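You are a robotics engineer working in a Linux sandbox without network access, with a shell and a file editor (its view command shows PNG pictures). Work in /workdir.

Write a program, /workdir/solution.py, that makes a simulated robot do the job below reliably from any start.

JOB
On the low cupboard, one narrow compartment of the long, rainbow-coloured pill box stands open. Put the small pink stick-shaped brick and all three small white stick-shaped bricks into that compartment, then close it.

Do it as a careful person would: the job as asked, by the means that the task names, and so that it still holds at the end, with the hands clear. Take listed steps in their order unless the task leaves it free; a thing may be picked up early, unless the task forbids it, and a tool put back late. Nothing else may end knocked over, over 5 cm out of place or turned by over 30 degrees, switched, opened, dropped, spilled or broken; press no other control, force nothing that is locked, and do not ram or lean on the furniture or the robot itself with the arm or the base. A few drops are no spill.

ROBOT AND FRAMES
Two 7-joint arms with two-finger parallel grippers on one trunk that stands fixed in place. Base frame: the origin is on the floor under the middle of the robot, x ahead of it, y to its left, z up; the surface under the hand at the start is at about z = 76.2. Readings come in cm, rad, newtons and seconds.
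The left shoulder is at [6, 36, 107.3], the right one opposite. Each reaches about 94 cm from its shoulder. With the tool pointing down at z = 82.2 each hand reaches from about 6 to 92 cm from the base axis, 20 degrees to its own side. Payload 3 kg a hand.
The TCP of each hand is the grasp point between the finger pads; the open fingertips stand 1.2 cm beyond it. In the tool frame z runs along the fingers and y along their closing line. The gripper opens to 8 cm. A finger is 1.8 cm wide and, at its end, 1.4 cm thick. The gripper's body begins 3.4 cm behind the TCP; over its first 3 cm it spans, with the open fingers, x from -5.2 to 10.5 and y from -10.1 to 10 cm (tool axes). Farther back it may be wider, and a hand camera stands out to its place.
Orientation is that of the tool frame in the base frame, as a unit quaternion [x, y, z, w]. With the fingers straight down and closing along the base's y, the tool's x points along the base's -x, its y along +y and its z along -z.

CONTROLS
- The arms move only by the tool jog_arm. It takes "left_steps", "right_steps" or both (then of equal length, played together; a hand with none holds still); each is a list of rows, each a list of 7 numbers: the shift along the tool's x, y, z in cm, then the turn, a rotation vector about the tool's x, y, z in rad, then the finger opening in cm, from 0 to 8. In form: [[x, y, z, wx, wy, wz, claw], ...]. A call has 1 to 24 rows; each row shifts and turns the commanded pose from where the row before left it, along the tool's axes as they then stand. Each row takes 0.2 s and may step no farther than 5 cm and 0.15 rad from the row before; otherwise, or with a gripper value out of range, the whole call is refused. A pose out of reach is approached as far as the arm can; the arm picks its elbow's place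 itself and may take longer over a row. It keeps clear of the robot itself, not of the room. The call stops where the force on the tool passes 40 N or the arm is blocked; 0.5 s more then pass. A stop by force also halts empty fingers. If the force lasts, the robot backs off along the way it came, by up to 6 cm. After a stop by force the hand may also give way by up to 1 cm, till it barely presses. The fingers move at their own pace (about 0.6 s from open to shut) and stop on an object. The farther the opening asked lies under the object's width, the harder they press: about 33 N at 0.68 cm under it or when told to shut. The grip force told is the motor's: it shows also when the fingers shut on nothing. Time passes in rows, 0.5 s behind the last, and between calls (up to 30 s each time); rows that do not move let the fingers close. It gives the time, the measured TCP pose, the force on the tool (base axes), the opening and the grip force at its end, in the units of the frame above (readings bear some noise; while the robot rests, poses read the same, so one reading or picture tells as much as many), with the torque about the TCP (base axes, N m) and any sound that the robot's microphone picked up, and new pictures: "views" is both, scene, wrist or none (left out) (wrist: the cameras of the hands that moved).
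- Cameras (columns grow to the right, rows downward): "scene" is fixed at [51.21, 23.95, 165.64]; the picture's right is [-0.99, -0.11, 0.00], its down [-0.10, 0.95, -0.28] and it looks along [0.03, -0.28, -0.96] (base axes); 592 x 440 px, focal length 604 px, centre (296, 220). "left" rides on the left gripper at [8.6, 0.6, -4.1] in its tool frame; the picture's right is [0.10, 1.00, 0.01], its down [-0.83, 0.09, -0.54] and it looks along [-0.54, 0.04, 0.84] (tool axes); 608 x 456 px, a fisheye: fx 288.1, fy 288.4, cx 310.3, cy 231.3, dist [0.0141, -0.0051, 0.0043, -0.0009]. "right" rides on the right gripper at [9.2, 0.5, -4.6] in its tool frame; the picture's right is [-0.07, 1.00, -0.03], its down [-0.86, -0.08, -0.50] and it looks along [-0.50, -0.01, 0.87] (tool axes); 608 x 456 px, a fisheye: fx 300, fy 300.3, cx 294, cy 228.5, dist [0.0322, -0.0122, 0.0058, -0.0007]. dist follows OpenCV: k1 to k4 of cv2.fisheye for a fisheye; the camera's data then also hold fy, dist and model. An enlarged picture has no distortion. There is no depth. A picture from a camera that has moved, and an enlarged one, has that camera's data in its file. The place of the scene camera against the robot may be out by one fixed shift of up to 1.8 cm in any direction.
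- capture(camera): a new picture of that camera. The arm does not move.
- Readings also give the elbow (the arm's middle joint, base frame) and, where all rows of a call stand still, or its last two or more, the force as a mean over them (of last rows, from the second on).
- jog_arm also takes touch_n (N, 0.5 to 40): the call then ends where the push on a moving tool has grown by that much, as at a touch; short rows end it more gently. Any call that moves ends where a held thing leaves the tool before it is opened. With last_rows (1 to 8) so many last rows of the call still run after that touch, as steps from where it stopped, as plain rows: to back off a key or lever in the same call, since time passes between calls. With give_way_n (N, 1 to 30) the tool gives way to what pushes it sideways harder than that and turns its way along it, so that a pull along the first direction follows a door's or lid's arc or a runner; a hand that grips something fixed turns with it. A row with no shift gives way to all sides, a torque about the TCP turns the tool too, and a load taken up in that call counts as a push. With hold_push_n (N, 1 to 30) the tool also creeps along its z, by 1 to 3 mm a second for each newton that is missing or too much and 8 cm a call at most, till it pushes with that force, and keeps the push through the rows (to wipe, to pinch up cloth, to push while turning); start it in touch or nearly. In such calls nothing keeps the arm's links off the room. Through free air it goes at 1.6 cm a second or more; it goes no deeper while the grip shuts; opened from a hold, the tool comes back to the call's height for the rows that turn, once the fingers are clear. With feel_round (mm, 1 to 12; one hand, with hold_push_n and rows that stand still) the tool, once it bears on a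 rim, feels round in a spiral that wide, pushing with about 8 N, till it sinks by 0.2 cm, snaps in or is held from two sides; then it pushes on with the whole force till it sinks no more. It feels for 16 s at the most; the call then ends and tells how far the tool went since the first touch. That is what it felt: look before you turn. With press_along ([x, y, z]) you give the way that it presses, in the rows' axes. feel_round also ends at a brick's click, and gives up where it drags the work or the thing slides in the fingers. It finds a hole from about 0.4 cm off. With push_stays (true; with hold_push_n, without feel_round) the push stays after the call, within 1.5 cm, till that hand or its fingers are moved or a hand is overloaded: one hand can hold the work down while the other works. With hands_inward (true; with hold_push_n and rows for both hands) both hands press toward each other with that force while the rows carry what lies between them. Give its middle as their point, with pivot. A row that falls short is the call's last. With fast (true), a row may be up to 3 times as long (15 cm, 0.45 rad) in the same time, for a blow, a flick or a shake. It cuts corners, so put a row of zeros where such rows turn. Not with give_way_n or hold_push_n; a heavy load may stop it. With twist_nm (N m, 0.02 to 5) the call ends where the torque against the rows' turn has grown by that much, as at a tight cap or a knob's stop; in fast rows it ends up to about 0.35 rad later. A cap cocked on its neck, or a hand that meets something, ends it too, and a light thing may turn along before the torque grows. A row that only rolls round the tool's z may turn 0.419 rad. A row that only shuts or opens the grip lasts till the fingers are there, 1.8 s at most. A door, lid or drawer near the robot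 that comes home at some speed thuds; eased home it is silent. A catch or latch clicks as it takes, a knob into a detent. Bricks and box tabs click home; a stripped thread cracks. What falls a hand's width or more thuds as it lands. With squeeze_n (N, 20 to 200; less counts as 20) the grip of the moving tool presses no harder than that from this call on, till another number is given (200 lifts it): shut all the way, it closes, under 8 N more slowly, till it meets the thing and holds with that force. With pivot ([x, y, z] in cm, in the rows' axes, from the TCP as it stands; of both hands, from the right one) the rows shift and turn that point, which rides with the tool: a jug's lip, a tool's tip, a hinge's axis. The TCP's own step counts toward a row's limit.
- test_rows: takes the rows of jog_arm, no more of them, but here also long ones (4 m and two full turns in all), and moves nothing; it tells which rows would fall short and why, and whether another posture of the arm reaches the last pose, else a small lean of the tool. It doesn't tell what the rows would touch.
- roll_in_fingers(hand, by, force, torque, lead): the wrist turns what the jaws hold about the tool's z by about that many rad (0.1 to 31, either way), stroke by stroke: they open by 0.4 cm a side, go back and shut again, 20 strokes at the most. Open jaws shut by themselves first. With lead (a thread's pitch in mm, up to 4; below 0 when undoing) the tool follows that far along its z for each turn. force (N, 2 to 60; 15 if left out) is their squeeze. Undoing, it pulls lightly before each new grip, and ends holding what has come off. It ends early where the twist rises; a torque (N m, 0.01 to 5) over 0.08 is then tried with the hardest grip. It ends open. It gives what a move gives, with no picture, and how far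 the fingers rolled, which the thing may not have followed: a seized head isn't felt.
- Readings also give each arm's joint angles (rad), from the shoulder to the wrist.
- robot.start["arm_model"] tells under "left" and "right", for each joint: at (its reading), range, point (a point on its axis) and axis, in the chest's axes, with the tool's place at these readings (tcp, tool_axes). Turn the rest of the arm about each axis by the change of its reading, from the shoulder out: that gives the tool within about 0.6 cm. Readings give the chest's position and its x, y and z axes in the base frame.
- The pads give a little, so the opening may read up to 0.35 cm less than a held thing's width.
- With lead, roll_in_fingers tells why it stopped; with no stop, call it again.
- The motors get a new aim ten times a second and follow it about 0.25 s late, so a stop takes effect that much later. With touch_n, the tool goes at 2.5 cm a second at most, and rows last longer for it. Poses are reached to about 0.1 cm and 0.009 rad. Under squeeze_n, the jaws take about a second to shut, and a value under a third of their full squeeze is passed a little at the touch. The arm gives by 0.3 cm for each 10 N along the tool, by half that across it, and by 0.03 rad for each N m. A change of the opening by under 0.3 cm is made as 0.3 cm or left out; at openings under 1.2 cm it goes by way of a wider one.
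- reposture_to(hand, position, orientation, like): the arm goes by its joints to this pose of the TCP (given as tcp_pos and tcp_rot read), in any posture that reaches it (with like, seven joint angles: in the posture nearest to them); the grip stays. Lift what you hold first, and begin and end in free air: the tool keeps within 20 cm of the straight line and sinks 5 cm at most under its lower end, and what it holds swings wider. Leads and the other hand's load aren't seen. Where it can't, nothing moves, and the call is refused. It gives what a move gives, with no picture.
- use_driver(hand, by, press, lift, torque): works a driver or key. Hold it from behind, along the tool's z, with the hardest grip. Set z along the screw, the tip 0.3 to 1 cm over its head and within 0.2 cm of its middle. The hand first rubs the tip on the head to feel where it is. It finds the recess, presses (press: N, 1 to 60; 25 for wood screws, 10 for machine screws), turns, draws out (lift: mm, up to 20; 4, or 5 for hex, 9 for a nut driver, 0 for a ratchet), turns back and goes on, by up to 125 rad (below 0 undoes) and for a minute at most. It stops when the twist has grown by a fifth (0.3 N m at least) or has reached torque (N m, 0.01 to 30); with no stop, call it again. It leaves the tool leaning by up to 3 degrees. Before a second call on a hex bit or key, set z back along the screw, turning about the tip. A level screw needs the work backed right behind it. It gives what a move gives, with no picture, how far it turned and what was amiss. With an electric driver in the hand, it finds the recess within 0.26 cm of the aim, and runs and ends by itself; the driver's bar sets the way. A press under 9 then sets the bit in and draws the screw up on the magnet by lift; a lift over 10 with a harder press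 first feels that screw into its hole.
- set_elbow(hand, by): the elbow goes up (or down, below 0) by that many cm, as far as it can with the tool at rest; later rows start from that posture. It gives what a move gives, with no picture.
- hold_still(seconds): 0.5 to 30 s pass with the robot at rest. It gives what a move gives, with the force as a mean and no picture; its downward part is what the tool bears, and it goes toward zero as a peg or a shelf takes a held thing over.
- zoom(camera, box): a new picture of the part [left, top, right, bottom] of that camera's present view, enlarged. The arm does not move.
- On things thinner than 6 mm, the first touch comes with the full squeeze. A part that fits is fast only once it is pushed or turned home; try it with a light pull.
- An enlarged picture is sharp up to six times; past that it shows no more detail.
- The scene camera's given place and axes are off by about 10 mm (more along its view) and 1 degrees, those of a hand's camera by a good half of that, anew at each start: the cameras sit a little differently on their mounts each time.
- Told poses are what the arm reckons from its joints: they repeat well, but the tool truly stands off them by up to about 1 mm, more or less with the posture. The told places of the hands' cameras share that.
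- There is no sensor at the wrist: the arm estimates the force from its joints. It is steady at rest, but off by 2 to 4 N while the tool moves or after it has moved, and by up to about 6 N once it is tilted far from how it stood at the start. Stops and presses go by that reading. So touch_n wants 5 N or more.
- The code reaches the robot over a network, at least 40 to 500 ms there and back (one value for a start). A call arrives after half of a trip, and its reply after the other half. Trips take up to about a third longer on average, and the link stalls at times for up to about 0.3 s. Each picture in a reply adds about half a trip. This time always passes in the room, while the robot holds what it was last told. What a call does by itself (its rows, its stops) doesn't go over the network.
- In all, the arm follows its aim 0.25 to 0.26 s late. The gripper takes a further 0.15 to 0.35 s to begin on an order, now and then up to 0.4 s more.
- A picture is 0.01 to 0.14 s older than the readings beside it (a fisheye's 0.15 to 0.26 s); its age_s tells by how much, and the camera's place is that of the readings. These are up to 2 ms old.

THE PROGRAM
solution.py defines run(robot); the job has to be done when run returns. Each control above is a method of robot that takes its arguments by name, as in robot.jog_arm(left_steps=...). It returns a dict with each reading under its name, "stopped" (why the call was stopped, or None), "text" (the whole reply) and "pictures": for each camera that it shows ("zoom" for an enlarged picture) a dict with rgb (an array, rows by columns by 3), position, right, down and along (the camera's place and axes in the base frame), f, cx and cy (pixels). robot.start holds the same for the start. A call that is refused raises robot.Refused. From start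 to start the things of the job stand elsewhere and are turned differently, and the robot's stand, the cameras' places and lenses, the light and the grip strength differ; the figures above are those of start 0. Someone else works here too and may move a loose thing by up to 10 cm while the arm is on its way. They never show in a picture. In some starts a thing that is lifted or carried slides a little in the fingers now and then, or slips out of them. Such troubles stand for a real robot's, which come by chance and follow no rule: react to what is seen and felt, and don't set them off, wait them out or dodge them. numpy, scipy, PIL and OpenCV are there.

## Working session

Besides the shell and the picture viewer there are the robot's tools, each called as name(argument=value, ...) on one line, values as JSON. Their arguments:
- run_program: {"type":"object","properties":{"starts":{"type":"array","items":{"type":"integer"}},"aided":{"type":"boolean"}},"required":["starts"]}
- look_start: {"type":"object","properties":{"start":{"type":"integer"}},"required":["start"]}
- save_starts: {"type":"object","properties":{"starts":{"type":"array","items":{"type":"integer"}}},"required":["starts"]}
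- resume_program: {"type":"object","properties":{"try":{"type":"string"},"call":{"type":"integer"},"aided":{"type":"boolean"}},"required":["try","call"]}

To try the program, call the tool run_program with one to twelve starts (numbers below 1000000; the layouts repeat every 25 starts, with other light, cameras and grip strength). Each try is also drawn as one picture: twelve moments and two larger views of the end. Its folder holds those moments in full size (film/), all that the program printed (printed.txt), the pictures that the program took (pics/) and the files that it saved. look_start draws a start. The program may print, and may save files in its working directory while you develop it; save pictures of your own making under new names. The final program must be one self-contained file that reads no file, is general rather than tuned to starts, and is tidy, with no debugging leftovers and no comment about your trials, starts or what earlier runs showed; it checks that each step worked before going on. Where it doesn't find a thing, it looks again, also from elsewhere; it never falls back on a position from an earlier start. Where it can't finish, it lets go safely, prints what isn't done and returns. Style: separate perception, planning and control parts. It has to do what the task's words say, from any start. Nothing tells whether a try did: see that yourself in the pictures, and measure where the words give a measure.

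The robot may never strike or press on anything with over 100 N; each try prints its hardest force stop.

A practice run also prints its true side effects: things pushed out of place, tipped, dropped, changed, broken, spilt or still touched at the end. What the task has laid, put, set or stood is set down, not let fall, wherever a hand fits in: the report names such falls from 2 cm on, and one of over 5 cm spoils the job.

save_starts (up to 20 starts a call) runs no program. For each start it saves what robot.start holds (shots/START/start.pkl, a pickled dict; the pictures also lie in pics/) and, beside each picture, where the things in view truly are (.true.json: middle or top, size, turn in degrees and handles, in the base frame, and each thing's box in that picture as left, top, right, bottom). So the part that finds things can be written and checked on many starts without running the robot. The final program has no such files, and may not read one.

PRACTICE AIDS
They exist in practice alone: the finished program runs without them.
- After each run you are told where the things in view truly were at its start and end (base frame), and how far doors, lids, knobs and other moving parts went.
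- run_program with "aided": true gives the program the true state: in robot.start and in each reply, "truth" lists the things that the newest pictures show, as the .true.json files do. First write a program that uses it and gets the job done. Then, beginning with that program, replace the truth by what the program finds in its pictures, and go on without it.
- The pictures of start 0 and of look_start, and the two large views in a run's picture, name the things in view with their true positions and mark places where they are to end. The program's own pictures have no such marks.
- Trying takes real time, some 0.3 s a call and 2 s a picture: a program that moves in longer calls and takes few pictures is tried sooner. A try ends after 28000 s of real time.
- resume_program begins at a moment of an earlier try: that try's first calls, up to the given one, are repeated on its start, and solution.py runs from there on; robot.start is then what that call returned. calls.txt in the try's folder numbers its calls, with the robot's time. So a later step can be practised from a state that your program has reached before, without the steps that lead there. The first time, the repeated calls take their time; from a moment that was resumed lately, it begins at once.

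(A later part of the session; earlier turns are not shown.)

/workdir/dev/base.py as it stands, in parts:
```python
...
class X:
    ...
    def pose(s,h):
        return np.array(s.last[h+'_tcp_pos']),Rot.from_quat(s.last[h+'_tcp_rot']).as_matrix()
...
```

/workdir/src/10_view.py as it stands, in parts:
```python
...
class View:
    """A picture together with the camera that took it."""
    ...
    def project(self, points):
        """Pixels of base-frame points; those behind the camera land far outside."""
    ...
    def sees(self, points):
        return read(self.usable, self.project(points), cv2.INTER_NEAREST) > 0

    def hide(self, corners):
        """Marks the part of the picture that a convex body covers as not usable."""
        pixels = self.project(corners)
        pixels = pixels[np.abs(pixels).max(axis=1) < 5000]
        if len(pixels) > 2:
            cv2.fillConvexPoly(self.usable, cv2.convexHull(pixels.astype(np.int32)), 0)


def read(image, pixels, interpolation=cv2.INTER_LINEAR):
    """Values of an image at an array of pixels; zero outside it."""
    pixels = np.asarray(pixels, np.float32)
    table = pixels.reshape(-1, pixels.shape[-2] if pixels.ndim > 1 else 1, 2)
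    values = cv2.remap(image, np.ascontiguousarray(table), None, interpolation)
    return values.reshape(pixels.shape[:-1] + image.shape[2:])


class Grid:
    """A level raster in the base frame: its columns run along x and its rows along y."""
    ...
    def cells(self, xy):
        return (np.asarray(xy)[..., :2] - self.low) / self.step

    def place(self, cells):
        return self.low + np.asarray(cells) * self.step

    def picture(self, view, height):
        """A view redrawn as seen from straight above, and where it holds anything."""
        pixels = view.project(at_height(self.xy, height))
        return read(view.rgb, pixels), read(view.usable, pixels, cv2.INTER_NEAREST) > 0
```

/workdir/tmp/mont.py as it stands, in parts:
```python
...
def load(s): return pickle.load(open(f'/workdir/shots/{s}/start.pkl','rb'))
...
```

View /workdir/tmp/a.png

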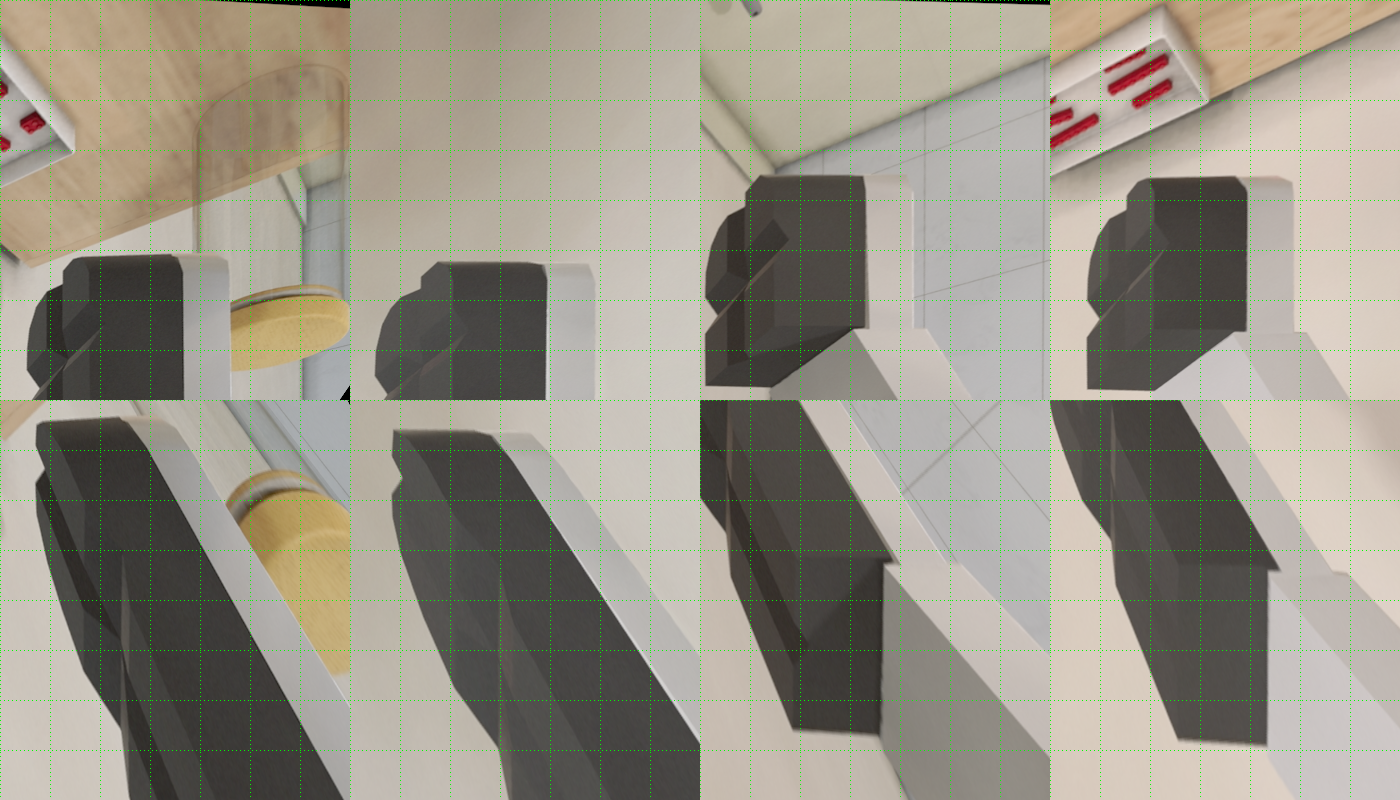

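```bash
cd /workdir; cat > src/00_head.py <<'E'
"""Puts the pink and the three white stick bricks into the pill box's open compartment and shuts it.

Perception calibrates each hand camera on its own finger pads and finds the cupboard top, the jar,
the pill box and the bricks. Planning picks grips and paths that keep the whole arm clear of the
wall, the jar and the open lid. Control carries them out and checks each step by sight and touch.

Lengths are in cm and angles in rad, in the base frame unless a name or comment says otherwise.
"""

import itertools
from dataclasses import dataclass, field, replace

import cv2
import numpy as np
from scipy.optimize import least_squares
from scipy.spatial.transform import Rotation

HANDS = ("left", "right")
UP = np.array([0.0, 0.0, 1.0])
FISHEYE_LIMIT = 1.12            # widest angle from a hand camera's axis that shows anything

# The job
WANTED = {"pink": 1, "white": 3}
NOMINAL_TOP = 76.2              # first guess at the height of the cupboard top; it is then measured
TOP_SIZE = (42.0, 90.0)         # depth and length of the cupboard top
BRICK_LENGTH, BRICK_WIDTH, BRICK_HEIGHT = 2.8, 0.7, 0.6
JAR_RADIUS, JAR_HEIGHT = 5.0, 18.0

# The pill box in its own frame: origin on the cupboard under its middle, x from the red lid to
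# the purple one, y toward the hinges.
LID_HUES = (2, 24, 52, 130, 203, 245, 295)
PITCH = 2.61
LID_HALF_WIDTH, LID_FRONT, LID_BACK = 1.27, -2.1, 2.1
RIM_HEIGHT, LID_TOP = 2.2, 2.5
HINGE = np.array([0.0, 2.1, 2.38])
LID_LENGTH, LID_WIDE_OPEN = 4.55, np.radians(125)

# The fingers in the tool frame
FINGERTIP, FINGER_HALF_WIDTH, FINGER_THICKNESS = 1.22, 0.875, 1.45
FULL_GAP = 8.0


# ======================================================================================
# Geometry
# ======================================================================================

def wrap(angle, period=2 * np.pi):
    return (angle + period / 2) % period - period / 2


def heading(yaw):
    return np.array([np.cos(yaw), np.sin(yaw), 0.0])


def rotation(vector):
    return Rotation.from_rotvec(vector).as_matrix()


def rotation_vector(matrix):
    return Rotation.from_matrix(matrix).as_rotvec()


def turned(yaw):
    cos, sin = np.cos(yaw), np.sin(yaw)
    return np.array([[cos, -sin, 0.0], [sin, cos, 0.0], [0.0, 0.0, 1.0]])


def at_height(xy, height):
    xy = np.asarray(xy, float)[..., :2]
    return np.concatenate([xy, np.broadcast_to(height, xy.shape[:-1])[..., None]], axis=-1)


def lattice(*ranges):
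    """All combinations of the given values, one to a row."""
    return np.stack(np.meshgrid(*ranges, indexing="ij"), axis=-1).reshape(-1, len(ranges)).astype(float)


E
cat > src/11_edges.py <<'E'
def edge_probes(edges, count):
    """Points along picture edges (start, end, a point inside) and their outward normals."""
    start, end, inside = np.moveaxis(edges, -2, 0)
    normal = (end - start)[..., ::-1] * [1, -1]
    normal /= np.maximum(np.linalg.norm(normal, axis=-1, keepdims=True), 1e-9)
    normal *= np.sign(np.sum(normal * (start - inside), axis=-1, keepdims=True))
    share = np.linspace(0, 1, count)[:, None]
    return start[..., None, :] * (1 - share) + end[..., None, :] * share, normal[..., None, :]


def fit_edges(model, images, guess, spread, reaches, least_drop, count=10):
    """Fits a model's edges to the places where images fall off from bright inside to dark outside.

    model(params) gives the edges in pixels, and images holds one image for each edge. The params
    are tied to the guess by their spread. Gives the params and the share of probes that fit.
    """
    params = guess = np.array(guess, float)
    agreeing = 0.0
    for reach in reaches:
        points, normals = edge_probes(model(params), count)
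        offsets = np.linspace(-1.4, 1.4, 57) * reach
        pixels = points[:, :, None] + normals[:, :, None] * offsets[:, None]
        profile = np.array([read(image, row) for image, row in zip(images, pixels)])
        windows = np.lib.stride_tricks.sliding_window_view(profile, 17, axis=2)
        kernel = np.sin(np.linspace(0, 2 * np.pi, 19))[1:-1]
        drop = windows @ kernel / kernel[:8].sum()
        found = points + normals * offsets[8:-8][drop.argmax(axis=2)][..., None]
        sizes = np.array([image.shape[1::-1] for image in images])[:, None, None]
        inside = np.all((pixels >= 0) & (pixels <= sizes - 1), axis=(2, 3))
        weight = inside * np.clip(drop.max(axis=2) / least_drop - 0.5, 0, 1)

        def misses(trial):
            return np.sum((edge_probes(model(trial), count)[0] - found) * normals, axis=2) * 4 / reach

        def residuals(trial):
            miss = misses(trial)
            softened = np.sign(miss) * np.sqrt(np.log1p(miss ** 2))
            return np.concatenate([(softened * weight).ravel(), (trial - guess) / spread])

        params = least_squares(residuals, params, x_scale=spread, max_nfev=15).x
        agreeing = np.sum((np.abs(misses(params)) < 2) * weight) / max(inside.sum(), inside.size / 2)
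    return params, agreeing


# ======================================================================================
# Perception: where a hand camera truly sits
# ======================================================================================

def pad_edges(side, gap):
    """The edges of a black finger pad that its hand camera sees, in the tool frame."""
    x, top, tip, pad, link = FINGER_HALF_WIDTH, *PADGEO
    edges = np.array([
        [[x, 0.15, tip], [x, 0.8, tip], [x, 0.5, 0.5]],
        [[x, pad, -0.45], [x, pad, 0.8], [x, 0.5, 0.2]],
        [[0.7, link, top], [-0.7, link, top], [0.0, 0.5, top]],
        [[-x, 0.1, top], [-x, 0.75, top], [0.0, 0.4, top]],
        [[-x, 0.0, -0.5], [-x, 0.0, -0.15], [0.0, 0.0, -0.3]]])
    return (edges + [0, gap / 2, 0]) * [1, side, 1]


def remounted(view, correction):
    """The view with its camera shifted and turned along and about its own axes."""
    moved = copy.copy(view)
    moved.position = view.position + correction[:3] @ view.axes
    moved.axes = rotation(correction[3:]).T @ view.axes
    return moved


def fit_mounting(views, pose, gap):
    """The correction of a hand camera that puts the pads where its close-ups of them show them."""
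    edges = [pose.to_base(pad_edges(side, gap)) for side in (-1, 1)]
    darkness = [-np.log(view.rgb.mean(axis=2) + 8) + 6 for view in views]
    span = np.arange(-2.0, 2.01, 0.16)
    shifts = lattice(span, span, span[::2])
    contrast = 0.0
    for view, image, edge in zip(views, darkness, edges):
        points, normals = edge_probes(view.project(edge - (shifts @ view.axes)[:, None, None]), 4)
        blurred = cv2.GaussianBlur(image, (0, 0), 3)
        step = normals * view.focal[0] * 0.016
        inner, outer = read(blurred, points - step), read(blurred, points + step)
        contrast += np.where(outer > 0, np.clip(inner - outer, -0.6, 0.6), 0).sum(axis=(1, 2))

    def model(correction):
        return np.concatenate([remounted(v, correction).project(e) for v, e in zip(views, edges)])

    guess = np.concatenate([shifts[contrast.argmax()], np.zeros(3)])
    images = [image for image, edge in zip(darkness, edges) for _ in edge]
    return fit_edges(model, images, guess, [1, 1, 1, 0.004, 0.004, 0.004], (18, 10, 6, 5), 0.25)


E
sed -i 's/^import itertools/import copy\nimport itertools/' src/00_head.py
cat > src/01_pose.py <<'E'
@dataclass(frozen=True)
class Pose:
    """A tool pose: the TCP, the heading of the tool's x, and a lean about the closing line.

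    A positive lean raises the hand camera. The yaw is not wrapped, so it tells how far the wrist
    is wound.
    """
    position: np.ndarray
    yaw: float
    lean: float = 0.0

    @property
    def axes(self):
        return turned(self.yaw) @ rotation([0, -self.lean, 0]) @ np.diag([1.0, -1.0, -1.0])

    def to_base(self, points):
        return self.position + np.asarray(points, float) @ self.axes.T

    def moved(self, shift):
        return replace(self, position=self.position + shift)


E
python3 - <<'E'
s=open('/workdir/src/10_view.py').read()
s=s.replace("""    table = pixels.reshape(-1, pixels.shape[-2] if pixels.ndim > 1 else 1, 2)
    values = cv2.remap(image, np.ascontiguousarray(table), None, interpolation)
    return values.reshape(pixels.shape[:-1] + image.shape[2:])
""","""    count = pixels.size // 2
    table = np.resize(pixels, (count // 256 + 1, 256, 2))
    values = cv2.remap(image, table, None, interpolation).reshape(-1, *image.shape[2:])
    return values[:count].reshape(pixels.shape[:-1] + image.shape[2:])
""")
open('/workdir/src/10_view.py','w').write(s)
E
cat > dev/lib.py <<'E'
import glob,pickle,json,sys,time,os
PADGEO=(-0.56,1.1,0.97,0.88)
for _f in sorted(glob.glob('/workdir/src/[0-8]*.py')): exec(compile(open(_f).read(),_f,'exec'))
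np.set_printoptions(precision=2,suppress=True,linewidth=160)
class Fr:
    def __init__(s,st,h): s.position=np.array(st[h+'_tcp_pos']); s.axes=Rotation.from_quat(st[h+'_tcp_rot']).as_matrix()
    def to_base(s,p): return s.position+np.asarray(p)@s.axes.T
def start(s): return pickle.load(open(f'/workdir/shots/{s}/start.pkl','rb'))
def truth(s): return sum([json.load(open(f'/workdir/shots/{s}/pics/000_{c}.true.json'))['things'] for c in('scene','left','right')],[])
def fake_zoom(v,pts,n=608):
    l=(np.asarray(pts)-v.position)@v.axes.T; t=l[:,:2]/l[:,2:]; lo,hi=t.min(0),t.max(0); f=n/(hi-lo).max(); c=n/2-f*(lo+hi)/2
    u,w=np.meshgrid(np.arange(n),np.arange(n)); rays=np.dstack([(u-c[0]+.5)/f,(w-c[1]+.5)/f,u*0+1])@v.axes
    return View(dict(rgb=read(v.rgb,v.project(v.position+rays)),position=v.position,right=v.axes[0],down=v.axes[1],along=v.axes[2],f=f,cx=c[0],cy=c[1]))
E
cat > dev/t_cal.py <<'E'
exec(open('dev/lib.py').read())
fs=sorted(glob.glob('runs/005_start7/p*finger.pkl'))
for k in(0,2):
    D=[pickle.load(open(f,'rb')) for f in fs[k:k+2]]; V=[View(d) for d in D]; P=Fr(D[0]['state'],D[0]['cam'])
    t=time.time(); c,a=fit_mounting(V,P,8.0); print(c*[1,1,1,57,57,57],a,time.time()-t)
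    def model(p):
        global PADGEO; PADGEO=p[6:]
        return np.concatenate([remounted(v,p[:6]).project(P.to_base(pad_edges(s,8.0))) for v,s in zip(V,(-1,1))])
    g0=tuple(PADGEO)
    p,a=fit_edges(model,[-np.log(v.rgb.mean(2)+8)+6 for v in V for _ in range(5)],np.r_[c,g0],[1,1,1,.005,.005,.005,.001,.1,.1,.1],(8,5,3,2),0.25)
    print(p[:6]*[1,1,1,57,57,57],p[6:].round(3).tolist(),a); PADGEO=g0
C={}
for s in range(20):
    d=start(s)
    for h in HANDS:
        P=Fr(d,h); v=View(d['pictures'][h])
        V=[fake_zoom(v,P.to_base(lattice([0],[sg*2.3,sg*6.7],[-2.2,2.8]))) for sg in(-1,1)]
        c,a=fit_mounting(V,P,8.0); C[s,h]=c; print(s,h[0],c*[1,1,1,57,57,57],round(a,2),end='  ')
    print()
A=np.array(list(C.values()));print(A.mean(0),A.std(0)); pickle.dump(C,open('tmp/cal.pkl','wb'))
E
python3 dev/t_cal.py
```

```text
[-0.05 -0.78  0.76 -0.27 -0.19 -0.48] 0.78 0.1330397129058838
[ 0.05 -0.76  0.79 -0.3  -0.6  -0.18] [-0.56, 1.009, 0.936, 0.87] 0.91
[-0.15 -0.27 -0.08 -0.06 -0.15 -0.15] 0.8 0.09672975540161133
[-0.08 -0.29 -0.02 -0.34 -0.4   0.05] [-0.56, 0.983, 0.938, 0.856] 0.932350600220414
0 l [ 0.28  0.34  1.13 -0.16 -0.59 -0.43] 0.52  0 r [ 0.13 -0.03  0.44 -0.13  0.1  -0.  ] 0.56  
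1 l [-0.14 -0.28 -0.48  0.11 -0.06  0.04] 0.58  1 r [-0.1  -0.22 -0.21 -0.06  0.08  0.09] 0.47  
2 l [-0.13 -0.29  0.17  0.04  0.07 -0.1 ] 0.7  2 r [ 0.56 -0.47 -0.63  0.    0.11  0.2 ] 0.45  
3 l [-0.12  0.16 -0.29 -0.01 -0.2  -0.22] 0.58  3 r [ 0.38 -0.39  1.07  0.12 -0.09 -0.09] 0.31  
4 l [ 0.03  0.74 -0.48  0.1   0.1  -0.09] 0.65  4 r [ 0.44 -0.19 -0.26 -0.03  0.06 -0.01] 0.52  
5 l [ 0.56  0.26  0.41  0.06 -0.23 -0.42] 0.34  5 r [ 0.06 -0.08 -0.55 -0.02 -0.11 -0.19] 0.48  
6 l [-0.02  0.03  0.5   0.03  0.4   0.56] 0.46  6 r [-0.65  0.19  0.49  0.05 -0.34 -0.44] 0.55  
7 l [-0.05 -0.74  0.71 -0.09 -0.35 -0.65] 0.41  7 r [-0.2  -0.29 -0.1  -0.13 -0.16 -0.23] 0.49  
8 l [ 0.29  0.15 -0.11 -0.02 -0.24 -0.34] 0.56  8 r [ 0.15  0.25 -0.66  0.12 -0.17 -0.29] 0.63  
9 l [-0.16 -0.16 -0.15  0.1   0.06  0.11] 0.63  9 r [-0.09 -0.08  0.61 -0.09  0.32  0.34] 0.52  
10 l [ 0.03  0.1  -0.62  0.01 -0.09 -0.06] 0.57  10 r [-0.38 -0.45 -0.48 -0.02 -0.14 -0.21] 0.48  
11 l [-0.35 -0.38 -0.34 -0.01  0.04  0.02] 0.45  11 r [-0.33 -0.55 -0.34  0.   -0.06 -0.02] 0.52  
12 l [ 0.23  0.23 -1.39  0.13 -0.03 -0.23] 0.58  12 r [ 0.1  -0.97 -0.16 -0.15 -0.15 -0.24] 0.6  
13 l [ 0.26  0.12 -0.51  0.04  0.18  0.29] 0.5  13 r [ 0.13 -0.4  -1.57  0.04 -0.02 -0.1 ] 0.57  
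14 l [-0.01 -0.39  0.03 -0.01 -0.14 -0.22] 0.4  14 r [-0.25 -0.01  0.37  0.21 -0.31 -0.46] 0.58  
15 l [ 0.27 -0.41 -0.44 -0.02 -0.48 -0.78] 0.41  15 r [-0.1  -0.73 -0.52  0.11  0.01 -0.01] 0.62  
16 l [ 0.23 -0.33  0.44 -0.09 -0.09 -0.29] 0.38  16 r [-0.11 -1.1   1.   -0.1  -0.51 -0.51] 0.39  
17 l [-0.36 -0.27 -0.61 -0.03 -0.25 -0.27] 0.39  17 r [-0.46 -0.1   0.66 -0.11  0.2   0.22] 0.52  
18 l [ 0.54 -0.65 -0.22 -0.02 -0.27 -0.44] 0.54  18 r [-0.13  0.45  0.51  0.01 -0.19 -0.21] 0.57  
19 l [ 0.46 -0.39 -0.15  0.04 -0.04 -0.04] 0.42  19 r [ 0.11  0.09  0.75 -0.   -0.07 -0.04] 0.54  
[ 0.03 -0.18 -0.05  0.   -0.   -0.  ] [0.29 0.38 0.61 0.   0.   0.  ]
```

```bash
cd /workdir; sed -i 's/^PADGEO=.*/PADGEO=(-0.56,0.99,0.937,0.862)/' dev/lib.py; python3 dev/t_cal.py | tail -4; cat > dev/t.py <<'E'
exec(open('dev/lib.py').read())
C=pickle.load(open('tmp/cal.pkl','rb'))
d=json.load(open('runs/002_start0/pics/001_zoom.json'));d['rgb']=cv2.imread('runs/002_start0/pics/001_zoom.png')[...,::-1]
V=[View(d)]+[remounted(View(pickle.load(open(f'runs/002_start0/{n}.pkl','rb'))),C[0,'left']) for n in('p018_lookin','p015_overboxz')]
X,Y=np.meshgrid(np.arange(-6,6,.02),np.arange(5,-5,-.02));ims=[]
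for v in V:
    im=read(v.rgb,v.project(np.dstack([X,Y,0*X+2.5])@turned(np.radians(-70)).T+[57.6,9.8,76.13]))
    im=(255*(im/255)**.7).astype(np.uint8).copy()
    im[::50,::4]=255;im[::4,::50]=255;ims.append(im)
cv2.imwrite('tmp/a.png',np.hstack(ims)[...,::-1])
E
python3 dev/t.py
```

```text
17 l [-0.37 -0.25 -0.55 -0.09 -0.15 -0.28] 0.42  17 r [-0.37 -0.09  0.7  -0.17 -0.09  0.52] 0.69  
18 l [ 0.54 -0.62 -0.17 -0.02 -0.28 -0.35] 0.68  18 r [-0.12  0.49  0.55  0.03 -0.2  -0.22] 0.65  
19 l [ 0.44 -0.4  -0.08 -0.17  0.02 -0.11] 0.46  19 r [ 0.13  0.09  0.79 -0.16 -0.1   0.07] 0.72  
[ 0.03 -0.17  0.   -0.   -0.   -0.  ] [0.28 0.38 0.61 0.   0.   0.  ]
```

View /workdir/tmp/a.png

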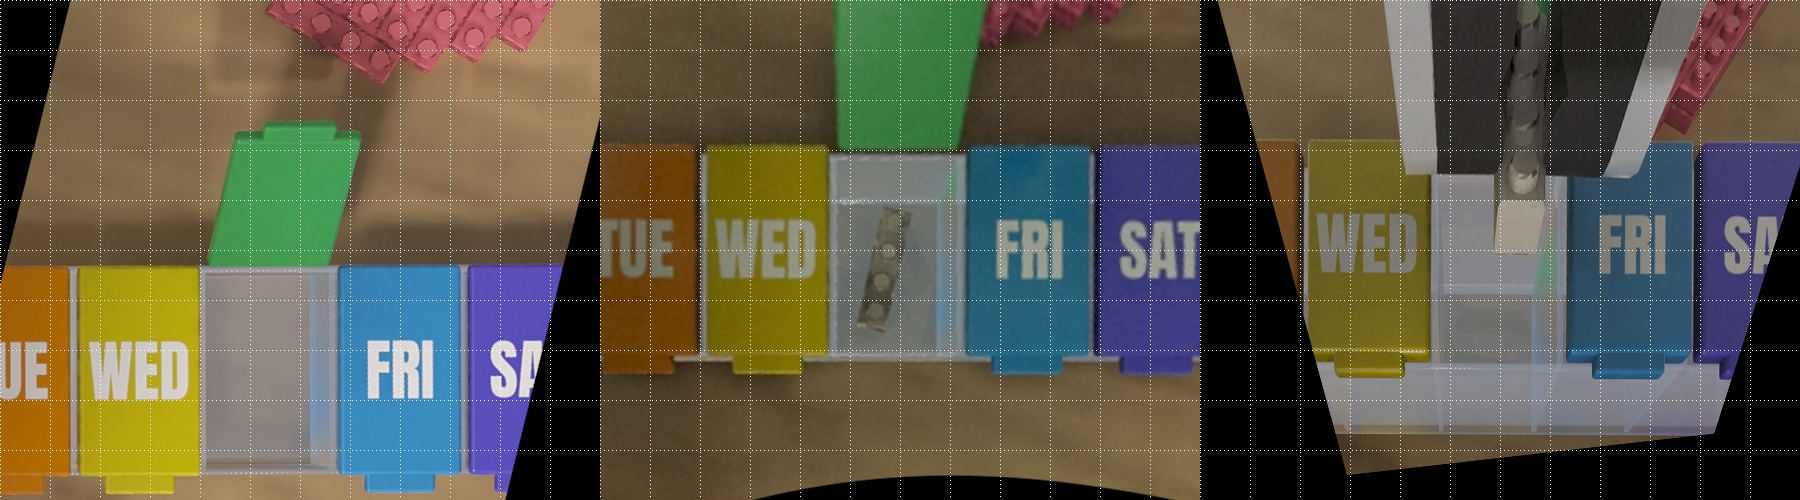

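```bash
cd /workdir; sed -i 's/^LID_HALF_WIDTH, LID_FRONT, LID_BACK = .*/LID_HALF_WIDTH, LID_FRONT, LID_BACK = 1.22, -2.08, 2.1/' src/00_head.py
cat > src/12_things.py <<'E'
# ======================================================================================
# Perception: colours
# ======================================================================================

def chroma(rgb):
    """Colour apart from brightness: the logarithms of red over green and of blue over green."""
    level = np.log(np.asarray(rgb, np.float32) + 3)
    return level[..., ::2] - level[..., 1:2]


def ramp(value, low, high):
    return np.clip((value - low) / (high - low), 0, 1).astype(np.float32)


def lid_likeness(rgb):
    """For each lid, how much each pixel has that lid's colour."""
    hue, saturation, value = np.moveaxis(cv2.cvtColor(rgb / 255, cv2.COLOR_RGB2HSV), -1, 0)
    maps = []
    for lid_hue in LID_HUES:
        warm = lid_hue < 90
        vivid = ramp(saturation, 0.6, 0.8) if warm else ramp(saturation, 0.25, 0.5)
        near = np.exp(-0.5 * (wrap(hue - lid_hue, 360) / (11 if warm else 19)) ** 2)
        maps.append((vivid * near * ramp(value, 0.06, 0.12)).astype(np.float32))
    return maps


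def likeness(rgb, colour, tolerance):
    """1 where a pixel has the given colour at any brightness, falling to 0 at the tolerance."""
    def shares(values):
        return (values + 2) / (values + 2).sum(axis=-1, keepdims=True)
    return ramp(np.linalg.norm(shares(rgb) - shares(colour), axis=-1), tolerance, 0.2 * tolerance)


def wood_chroma(rgb):
    """The commonest wood-like colour among some pixels."""
    rgb = rgb.reshape(-1, 3)
    rgb = rgb[::len(rgb) // 5000 + 1]
    values = chroma(rgb[(rgb.max(axis=1) > 25) & (rgb.max(axis=1) < 254)])
    values = values[(np.abs(values - [0.35, -0.5]) < [0.33, 0.4]).all(axis=1)]
    if len(values) < 10:
        return np.array([0.35, -0.5])
    seeds = values[::len(values) // 100 + 1]
    near = np.linalg.norm(values - seeds[:, None], axis=2) < 0.1
    return np.median(values[near[near.sum(axis=1).argmax()]], axis=0)


def wood_around(view, centre, radius):
    offsets = np.linspace(-radius, radius, 50)
    points = centre + lattice(offsets, offsets, [0])
    return wood_chroma(read(view.rgb, view.project(points))[view.sees(points)])


def woodness(tint):
    """How much a colour, given relative to the cupboard's, is the cupboard's."""
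    paler, other = tint @ [-0.5, 0.87], tint @ [0.87, 0.5]
    return np.exp(-0.5 * ((paler / 0.13) ** 2 + (other / 0.07) ** 2)).astype(np.float32)


# ======================================================================================
# Perception: the pill box, the cupboard top and the jar
# ======================================================================================

@dataclass(frozen=True)
class Frame:
    """A level frame on the cupboard top."""
    origin: np.ndarray
    yaw: float
    scale: float = 1.0

    def to_base(self, points):
        return self.origin + self.scale * np.asarray(points, float) @ turned(self.yaw).T

    def to_local(self, points):
        return (np.asarray(points, float) - self.origin) @ turned(self.yaw) / self.scale


def lid_x(index):
    return (index - len(LID_HUES) // 2) * PITCH


def spot_box(view, height):
    """The best match for the row of coloured lids in a wide picture, and how good it is (0 to 1)."""
    grid = Grid((10, -100), (115, 100), 0.4)
    rgb, seen = grid.picture(view, height + LID_TOP)
    maps = [cv2.GaussianBlur(found * seen, (0, 0), 1.5) for found in lid_likeness(rgb)]
    cool = sum(np.sqrt(cv2.blur(found, (25, 25)) + 1e-6) for found in maps[3:])
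    near = np.array(np.unravel_index(cool.argmax(), cool.shape))[::-1]
    centres = near + lattice(np.arange(-28, 29), np.arange(-28, 29))
    best = (-1.0, None)
    for yaw in np.radians(np.arange(0, 360, 4)):
        scores = sum(np.sqrt(read(found, centres + heading(yaw)[:2] * lid_x(i) / grid.step) + 1e-6)
                     for i, found in enumerate(maps)) / (len(maps) - 1)
        if scores.max() > best[0]:
            best = scores.max(), Frame(at_height(grid.place(centres[scores.argmax()]), height), yaw)
    return best[1], best[0]


def lid_pixels(view, box, index, front=-1.85, back=1.85):
    points = box.to_base(lattice(lid_x(index) + np.linspace(-0.9, 0.9, 12),
                                 np.linspace(front, back, 16), [LID_TOP]))
    return read(view.rgb, view.project(points))[view.sees(points)]


def lid_cover(view, box, index):
    """How much of the front of a compartment shows its lid's colour; None if it is out of sight."""
    pixels = lid_pixels(view, box, index, back=-1.0)
    return None if len(pixels) < 60 else float(np.mean(lid_likeness(pixels[None])[index] > 0.15))


def prism_edges(sides, middle, low, high, eye):
    """The outline that an upright prism shows to an eye: a side's foot if it is seen, else its top."""
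    edges = []
    for start, end in np.asarray(sides, float):
        outward = (end - start)[::-1] * [1, -1]
        outward *= np.sign(outward @ (start - middle))
        height = low if outward @ (eye[:2] - start) > 0 else high
        edges.append(at_height([start, end, middle], height))
    return np.array(edges)


def fit_box(view, guess, height_known, reach=1.2):
    """Fits the outlines of the shut lids in a close-up. Gives the box and how well it fits."""
    smooth = cv2.GaussianBlur(view.rgb, (0, 0), 1.0)
    eye = guess.to_local(view.position)
    edges, images = [], []
    for index in range(len(LID_HUES)):
        pixels = lid_pixels(view, guess, index)
        own = pixels[lid_likeness(pixels[None])[index][0] > 0.15] if len(pixels) else []
        if len(own) < 60 or (lid_cover(view, guess, index) or 0) < 0.3:
            continue
        x, half = lid_x(index), LID_HALF_WIDTH
        ends = [[(x - 0.9, LID_BACK), (x + 0.9, LID_BACK)], [(x - 0.5, TAB_FRONT), (x + 0.5, TAB_FRONT)]]
        flanks = [[(x + side, -1.7), (x + side, 1.7)] for side in (-half, half)]
        edges += [*prism_edges(ends, (x, 0), RIM_HEIGHT + 0.05, LID_TOP, eye),
                  *prism_edges(flanks, (x, 0), LID_TOP - 0.1, LID_TOP, eye)]
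        images += [likeness(smooth, np.median(own, axis=0), 0.2)] * 4
    if len(edges) < 12:
        return guess, 0.0

    def box(params):
        return Frame(params[:3], *params[3:])

    pixels_per_cm = view.focal[0] / ((guess.origin - view.position) @ view.axes[2])
    spread = [3, 3, 0.002, 0.3, 0.02] if height_known else [3, 3, 1, 0.3, 0.0002]
    reaches = np.maximum(np.array([reach, 0.6 * reach, 0.4, 0.25, 0.15, 0.15]) * pixels_per_cm, 3.5)
    params, quality = fit_edges(lambda p: view.project(box(p).to_base(edges)), images,
                                [*guess.origin, guess.yaw, guess.scale], spread, reaches, 0.25, 6)
    return box(params), quality


def find_top(views, box):
    """The cupboard top's frame, with x toward the wall, from the outline of the wood around the box."""
    grid = Grid(box.origin - 90, box.origin + 90, 0.5)
    wood, weight = 0.0, 1e-3
    for view in views:
        rgb, seen = grid.picture(view, box.origin[2])
        tint = chroma(cv2.GaussianBlur(rgb, (0, 0), 0.7)) - wood_around(view, box.origin, 15)
        wood, weight = wood + (ramp(woodness(tint), 0.05, 0.4) - 0.5) * seen, weight + seen
    wood = (wood / np.maximum(weight, 1)).astype(np.float32)
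    depth, length = (int(size / grid.step) for size in TOP_SIZE)
    across, along = np.arange(-50, 50, grid.step), np.arange(-85, 85, grid.step)
    local = lattice(across, along, [0]).reshape(len(across), len(along), 3)
    best = (-np.inf, None)
    for yaw in np.radians(np.arange(-70, 70.1, 1.0)):
        sums = cv2.integral(read(wood, grid.cells(Frame(box.origin, yaw).to_base(local))))
        rows, columns = len(across) - depth - 12, len(along) - length - 12

        def total(first_row, last_row, first_column, last_column):
            def corner(row, column):
                return sums[6 + row:6 + row + rows, 6 + column:6 + column + columns]
            return (corner(last_row, last_column) - corner(first_row, last_column)
                    - corner(last_row, first_column) + corner(first_row, first_column))

        score = (0.1 * total(0, depth, 0, length)
                 + 2 * (total(depth - 4, depth, 0, length) - total(depth, depth + 4, 0, length))
                 + total(0, depth, 0, 6) - total(0, depth, -6, 0)
                 + total(0, depth, length - 6, length) - total(0, depth, length, length + 6))
        row, column = np.unravel_index(score.argmax(), score.shape)
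        if score[row, column] > best[0]:
            middle = local[row + 6 + depth // 2, column + 6 + length // 2] - [0.25, 0.25, 0]
            best = score[row, column], Frame(Frame(box.origin, yaw).to_base(middle), yaw)
    return best[1]


def find_jar(views, top):
    """The foot of the tall glass jar, found by its round yellow lid, and how clearly it shows."""
    grid = Grid(top.origin - 65, top.origin + 65, 0.4)
    distance = np.linalg.norm(lattice(range(-18, 19), range(-18, 19)), axis=1).reshape(37, 37) * grid.step
    disc, ring = distance < JAR_RADIUS - 0.2, np.abs(distance - JAR_RADIUS - 1.1) < 0.8
    kernel = (disc / disc.sum() - ring / ring.sum()).astype(np.float32)
    score = 0.0
    for view in views:
        rgb, seen = grid.picture(view, top.origin[2] + JAR_HEIGHT - 0.8)
        tint = chroma(cv2.GaussianBlur(rgb, (0, 0), 1.0)) - wood_around(view, top.origin, 18)
        yellower = ramp(tint @ [-0.7, -0.7], 0.06, 0.2) * (tint[..., 1] < -0.1) * (tint[..., 1] > -1.0)
        score = score + np.maximum(cv2.filter2D(yellower * seen, -1, kernel), 0)
    score *= (np.abs(top.to_local(at_height(grid.xy, 0))[..., :2]) < np.array(TOP_SIZE) / 2).all(axis=2)
    cell = np.unravel_index(score.argmax(), score.shape)
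    return at_height(grid.xy[cell], top.origin[2]), float(score[cell])


E
sed -i 's/^LID_HALF_WIDTH, LID_FRONT, LID_BACK = .*/LID_HALF_WIDTH, TAB_FRONT, LID_BACK = 1.22, -2.46, 2.1/' src/00_head.py
cat >> dev/lib.py <<'E'
def hide_fingers(v,P,gap=8):
    for s in(-1,1):
        v.hide(P.to_base(lattice([-1.1,1.1],[s*(gap/2-.2),s*(gap/2+1.7)],[-0.8,1.4])))
        v.hide(P.to_base(np.r_[lattice([-1.2,1.2],[s*(gap/2+.5),s*(gap/2+1.8)],[-0.4]),lattice([-1.2,1.2],[s*(gap/2+.5),s*(gap/2+3)],[-3.4])]))
E
cat > dev/t.py <<'E'
exec(open('dev/lib.py').read())
C=pickle.load(open('tmp/cal.pkl','rb'));ims=[]
for s in range(20):
    d=start(s);T=truth(s);tb=[t for t in T if t['name']=='parts box'][0];tj=[t['centre'] for t in T if t['name'] in('lid','glass storage jar')]
    V=[]
    for h in HANDS:
        v=remounted(View(d['pictures'][h]),C[s,h]);hide_fingers(v,Fr(d,h));V.append(v)
    V.append(View(d['pictures']['scene']))
    t=time.time();out=[];B=[]
    for v in V:
        b,sc=spot_box(v,76.2);z=fake_zoom(v,b.to_base(lattice([-11,11],[-4,4],[2.5])))
        b2,q=fit_box(z,b,False);B.append((q,b2))
        out.append(f"{sc:.2f} {q:.2f} {np.round(b2.origin-tb['top']+[0,0,.16],1)} {np.degrees(wrap(b2.yaw-np.radians(tb['yaw']))):.0f}")
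    b=Frame(np.array(tb['top'])-[0,0,.16],np.radians(tb['yaw']))
    top=find_top(V[:2],b);j,js=find_jar(V,top)
    print(s,' | '.join(out),'top',top.origin[:2].round(),np.degrees(top.yaw).round(),'jar',(j-tj[0])[:2].round(1) if tj else top.to_local(j)[:2].round(),round(js,2))
    ims.append(np.vstack([read(v.rgb,v.project(top.to_base(lattice(np.arange(-26,26,.3),np.arange(-50,50,.3),[0]).reshape(174,334,3)))) for v in V[:2]]))
    for k in(0,174): cv2.rectangle(ims[-1],(17,17+k),(317,157+k),(0,255,0))
print(time.time()-t)
cv2.imwrite('tmp/a.png',np.vstack([np.hstack(ims[i:i+5]) for i in range(0,20,5)])[...,::-1])
E
python3 dev/t.py
```

```text
0 0.91 0.42 [ 0.5 -0.9 -0.7] -0 | 0.87 0.46 [ 0.4  0.4 -0.3] -1 | 0.90 0.66 [-2.4 -0.2 -0.3] 0 top [58. 12.] 5.0 jar [ 0.4 -0. ] 1.08
1 0.85 0.00 [0.5 1.7 0.8] 1 | 0.86 0.00 [-1.5 -1.5  0.8] 1 | 0.84 0.00 [1.7 1.7 0.8] 1 top [69. 11.] 51.0 jar [-15. -34.] 2.14
2 0.84 0.00 [ 1.5 -0.2  0.3] -1 | 0.81 0.00 [ 1.5 -0.2  0.3] -1 | 0.82 0.00 [0.7 2.2 0.3] -1 top [66.  2.] -6.0 jar [0.2 0.4] 1.2
3 0.84 0.00 [-0.2  2.   0.7] 0 | 0.86 0.00 [-0.2 -1.6  0.7] 0 | 0.83 0.00 [ 3.4 -2.4  0.7] 0 top [71.  6.] 3.0 jar [ 0.8 -0.2] 1.31
4 0.66 0.00 [-1.1  0.5 -0.2] 0 | 0.68 0.00 [-1.1  0.9 -0.2] 0 | 0.72 0.00 [-2.7  1.7 -0.2] 0 top [71.  1.] -43.0 jar [40.7 30.8] 0.57
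5 0.85 0.00 [1.5 0.2 1.2] -1 | 0.77 0.00 [ 0.7 -1.8  1.2] -1 | 0.81 0.00 [ 1.1 -2.6  1.2] -1 top [71. -2.] 43.0 jar [ -4. -33.] 1.34
6 0.87 0.00 [-1.2  1.7  1.1] 1 | 0.47 0.00 [-2.4  0.9  1.1] 9 | 0.54 0.00 [0.8 3.7 1.1] 5 top [72.  2.] -45.0 jar [2.7 2.4] 1.32
7 0.83 0.00 [0.9 1.  0.6] 0 | 0.80 0.00 [-1.5 -1.   0.6] 0 | 0.81 0.00 [ 0.9 -1.8  0.6] 0 top [67.  7.] 46.0 jar [ -3. -36.] 1.92
8 0.50 0.00 [ 0.3  1.7 -0.1] -1 | 0.86 0.00 [-0.1 -1.5 -0.1] -1 | 0.90 0.00 [-1.7 -3.5 -0.1] -1 top [55.  1.] 3.0 jar [-0.5 -0.4] 1.42
9 0.76 0.35 [ 0.7 -0.8 -1.1] -0 | 0.83 0.00 [ 1.4 -0.3  0.3] 1 | 0.67 0.00 [0.2 1.3 0.3] 1 top [59.  8.] 2.0 jar [0.9 0.9] 1.64
10 0.85 0.00 [ 1.5 -1.2 -0.6] 2 | 0.41 0.00 [ 2.3  0.8 -0.6] 2 | 0.78 0.44 [-2.3  6.8 -3.6] 0 top [57.  8.] 2.0 jar [ -7. -33.] 0.83
11 0.81 0.00 [ 1.2  0.8 -0.4] 1 | 0.82 0.12 [ 0.8  0.3 -0.4] -0 | 0.74 0.00 [ 0.4 -4.  -0.4] 1 top [71. -4.] 39.0 jar [ -5. -29.] 1.79
12 0.85 0.00 [0.7 0.  0.8] 0 | 0.74 0.00 [-1.7 -0.8  0.8] 0 | 0.82 0.00 [3.9 0.8 0.8] 0 top [60. 15.] 1.0 jar [0.5 0. ] 1.06
13 0.87 0.00 [ 1.7 -0.6 -0.7] 0 | 0.86 0.00 [ 2.1 -0.2 -0.7] 0 | 0.83 0.00 [ 0.9  1.8 -0.7] 0 top [ 52. -37.] 1.0 jar [-0.4  0.9] 1.62
14 0.81 0.00 [0.7 0.9 0.9] -2 | 0.88 0.28 [ 1.5  0.6 -1.3] -1 | 0.81 0.00 [ 1.5 -0.7  0.9] -2 top [66.  4.] 45.0 jar [-13. -31.] 0.98
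15 0.66 0.00 [-1.1  1.9  1. ] 2 | 0.82 0.00 [-0.3  0.3  1. ] 2 | 0.82 0.00 [1.7 0.3 1. ] 2 top [66.  5.] 46.0 jar [ -6. -38.] 1.13
16 0.87 0.00 [0.3 1.3 0.6] -1 | 0.84 0.24 [ 0.6  0.4 -0.1] -0 | 0.91 0.73 [-2.1 -0.7 -0. ] 0 top [72.  2.] 44.0 jar [ -5. -31.] 1.2
17 0.74 0.00 [-1.4  1.8  1.1] 0 | 0.84 0.00 [ 1.  -1.   1.1] 0 | 0.84 0.00 [ 2.2 -1.8  1.1] 0 top [ 48. -37.] -2.0 jar [-0.1 -0.1] 0.82
18 0.82 0.00 [-0.3  2.1  1.2] -1 | 0.88 0.00 [-1.9 -1.9  1.2] -1 | 0.81 0.71 [ 2.8 -0.3 -3.2] -1 top [67.  2.] 39.0 jar [-0.8  0.3] 1.42
19 0.80 0.00 [0.7 2.1 1.1] -1 | 0.84 0.00 [0.7 0.5 1.1] -1 | 0.84 0.00 [1.9 1.7 1.1] -1 top [67. -0.] 39.0 jar [-0.1  0.4] 0.78
0.7081596851348877[ WARN:0@14.990] global loadsave.cpp:1063 imwrite_ Unsupported depth image for selected encoder is fallbacked to CV_8U.
```

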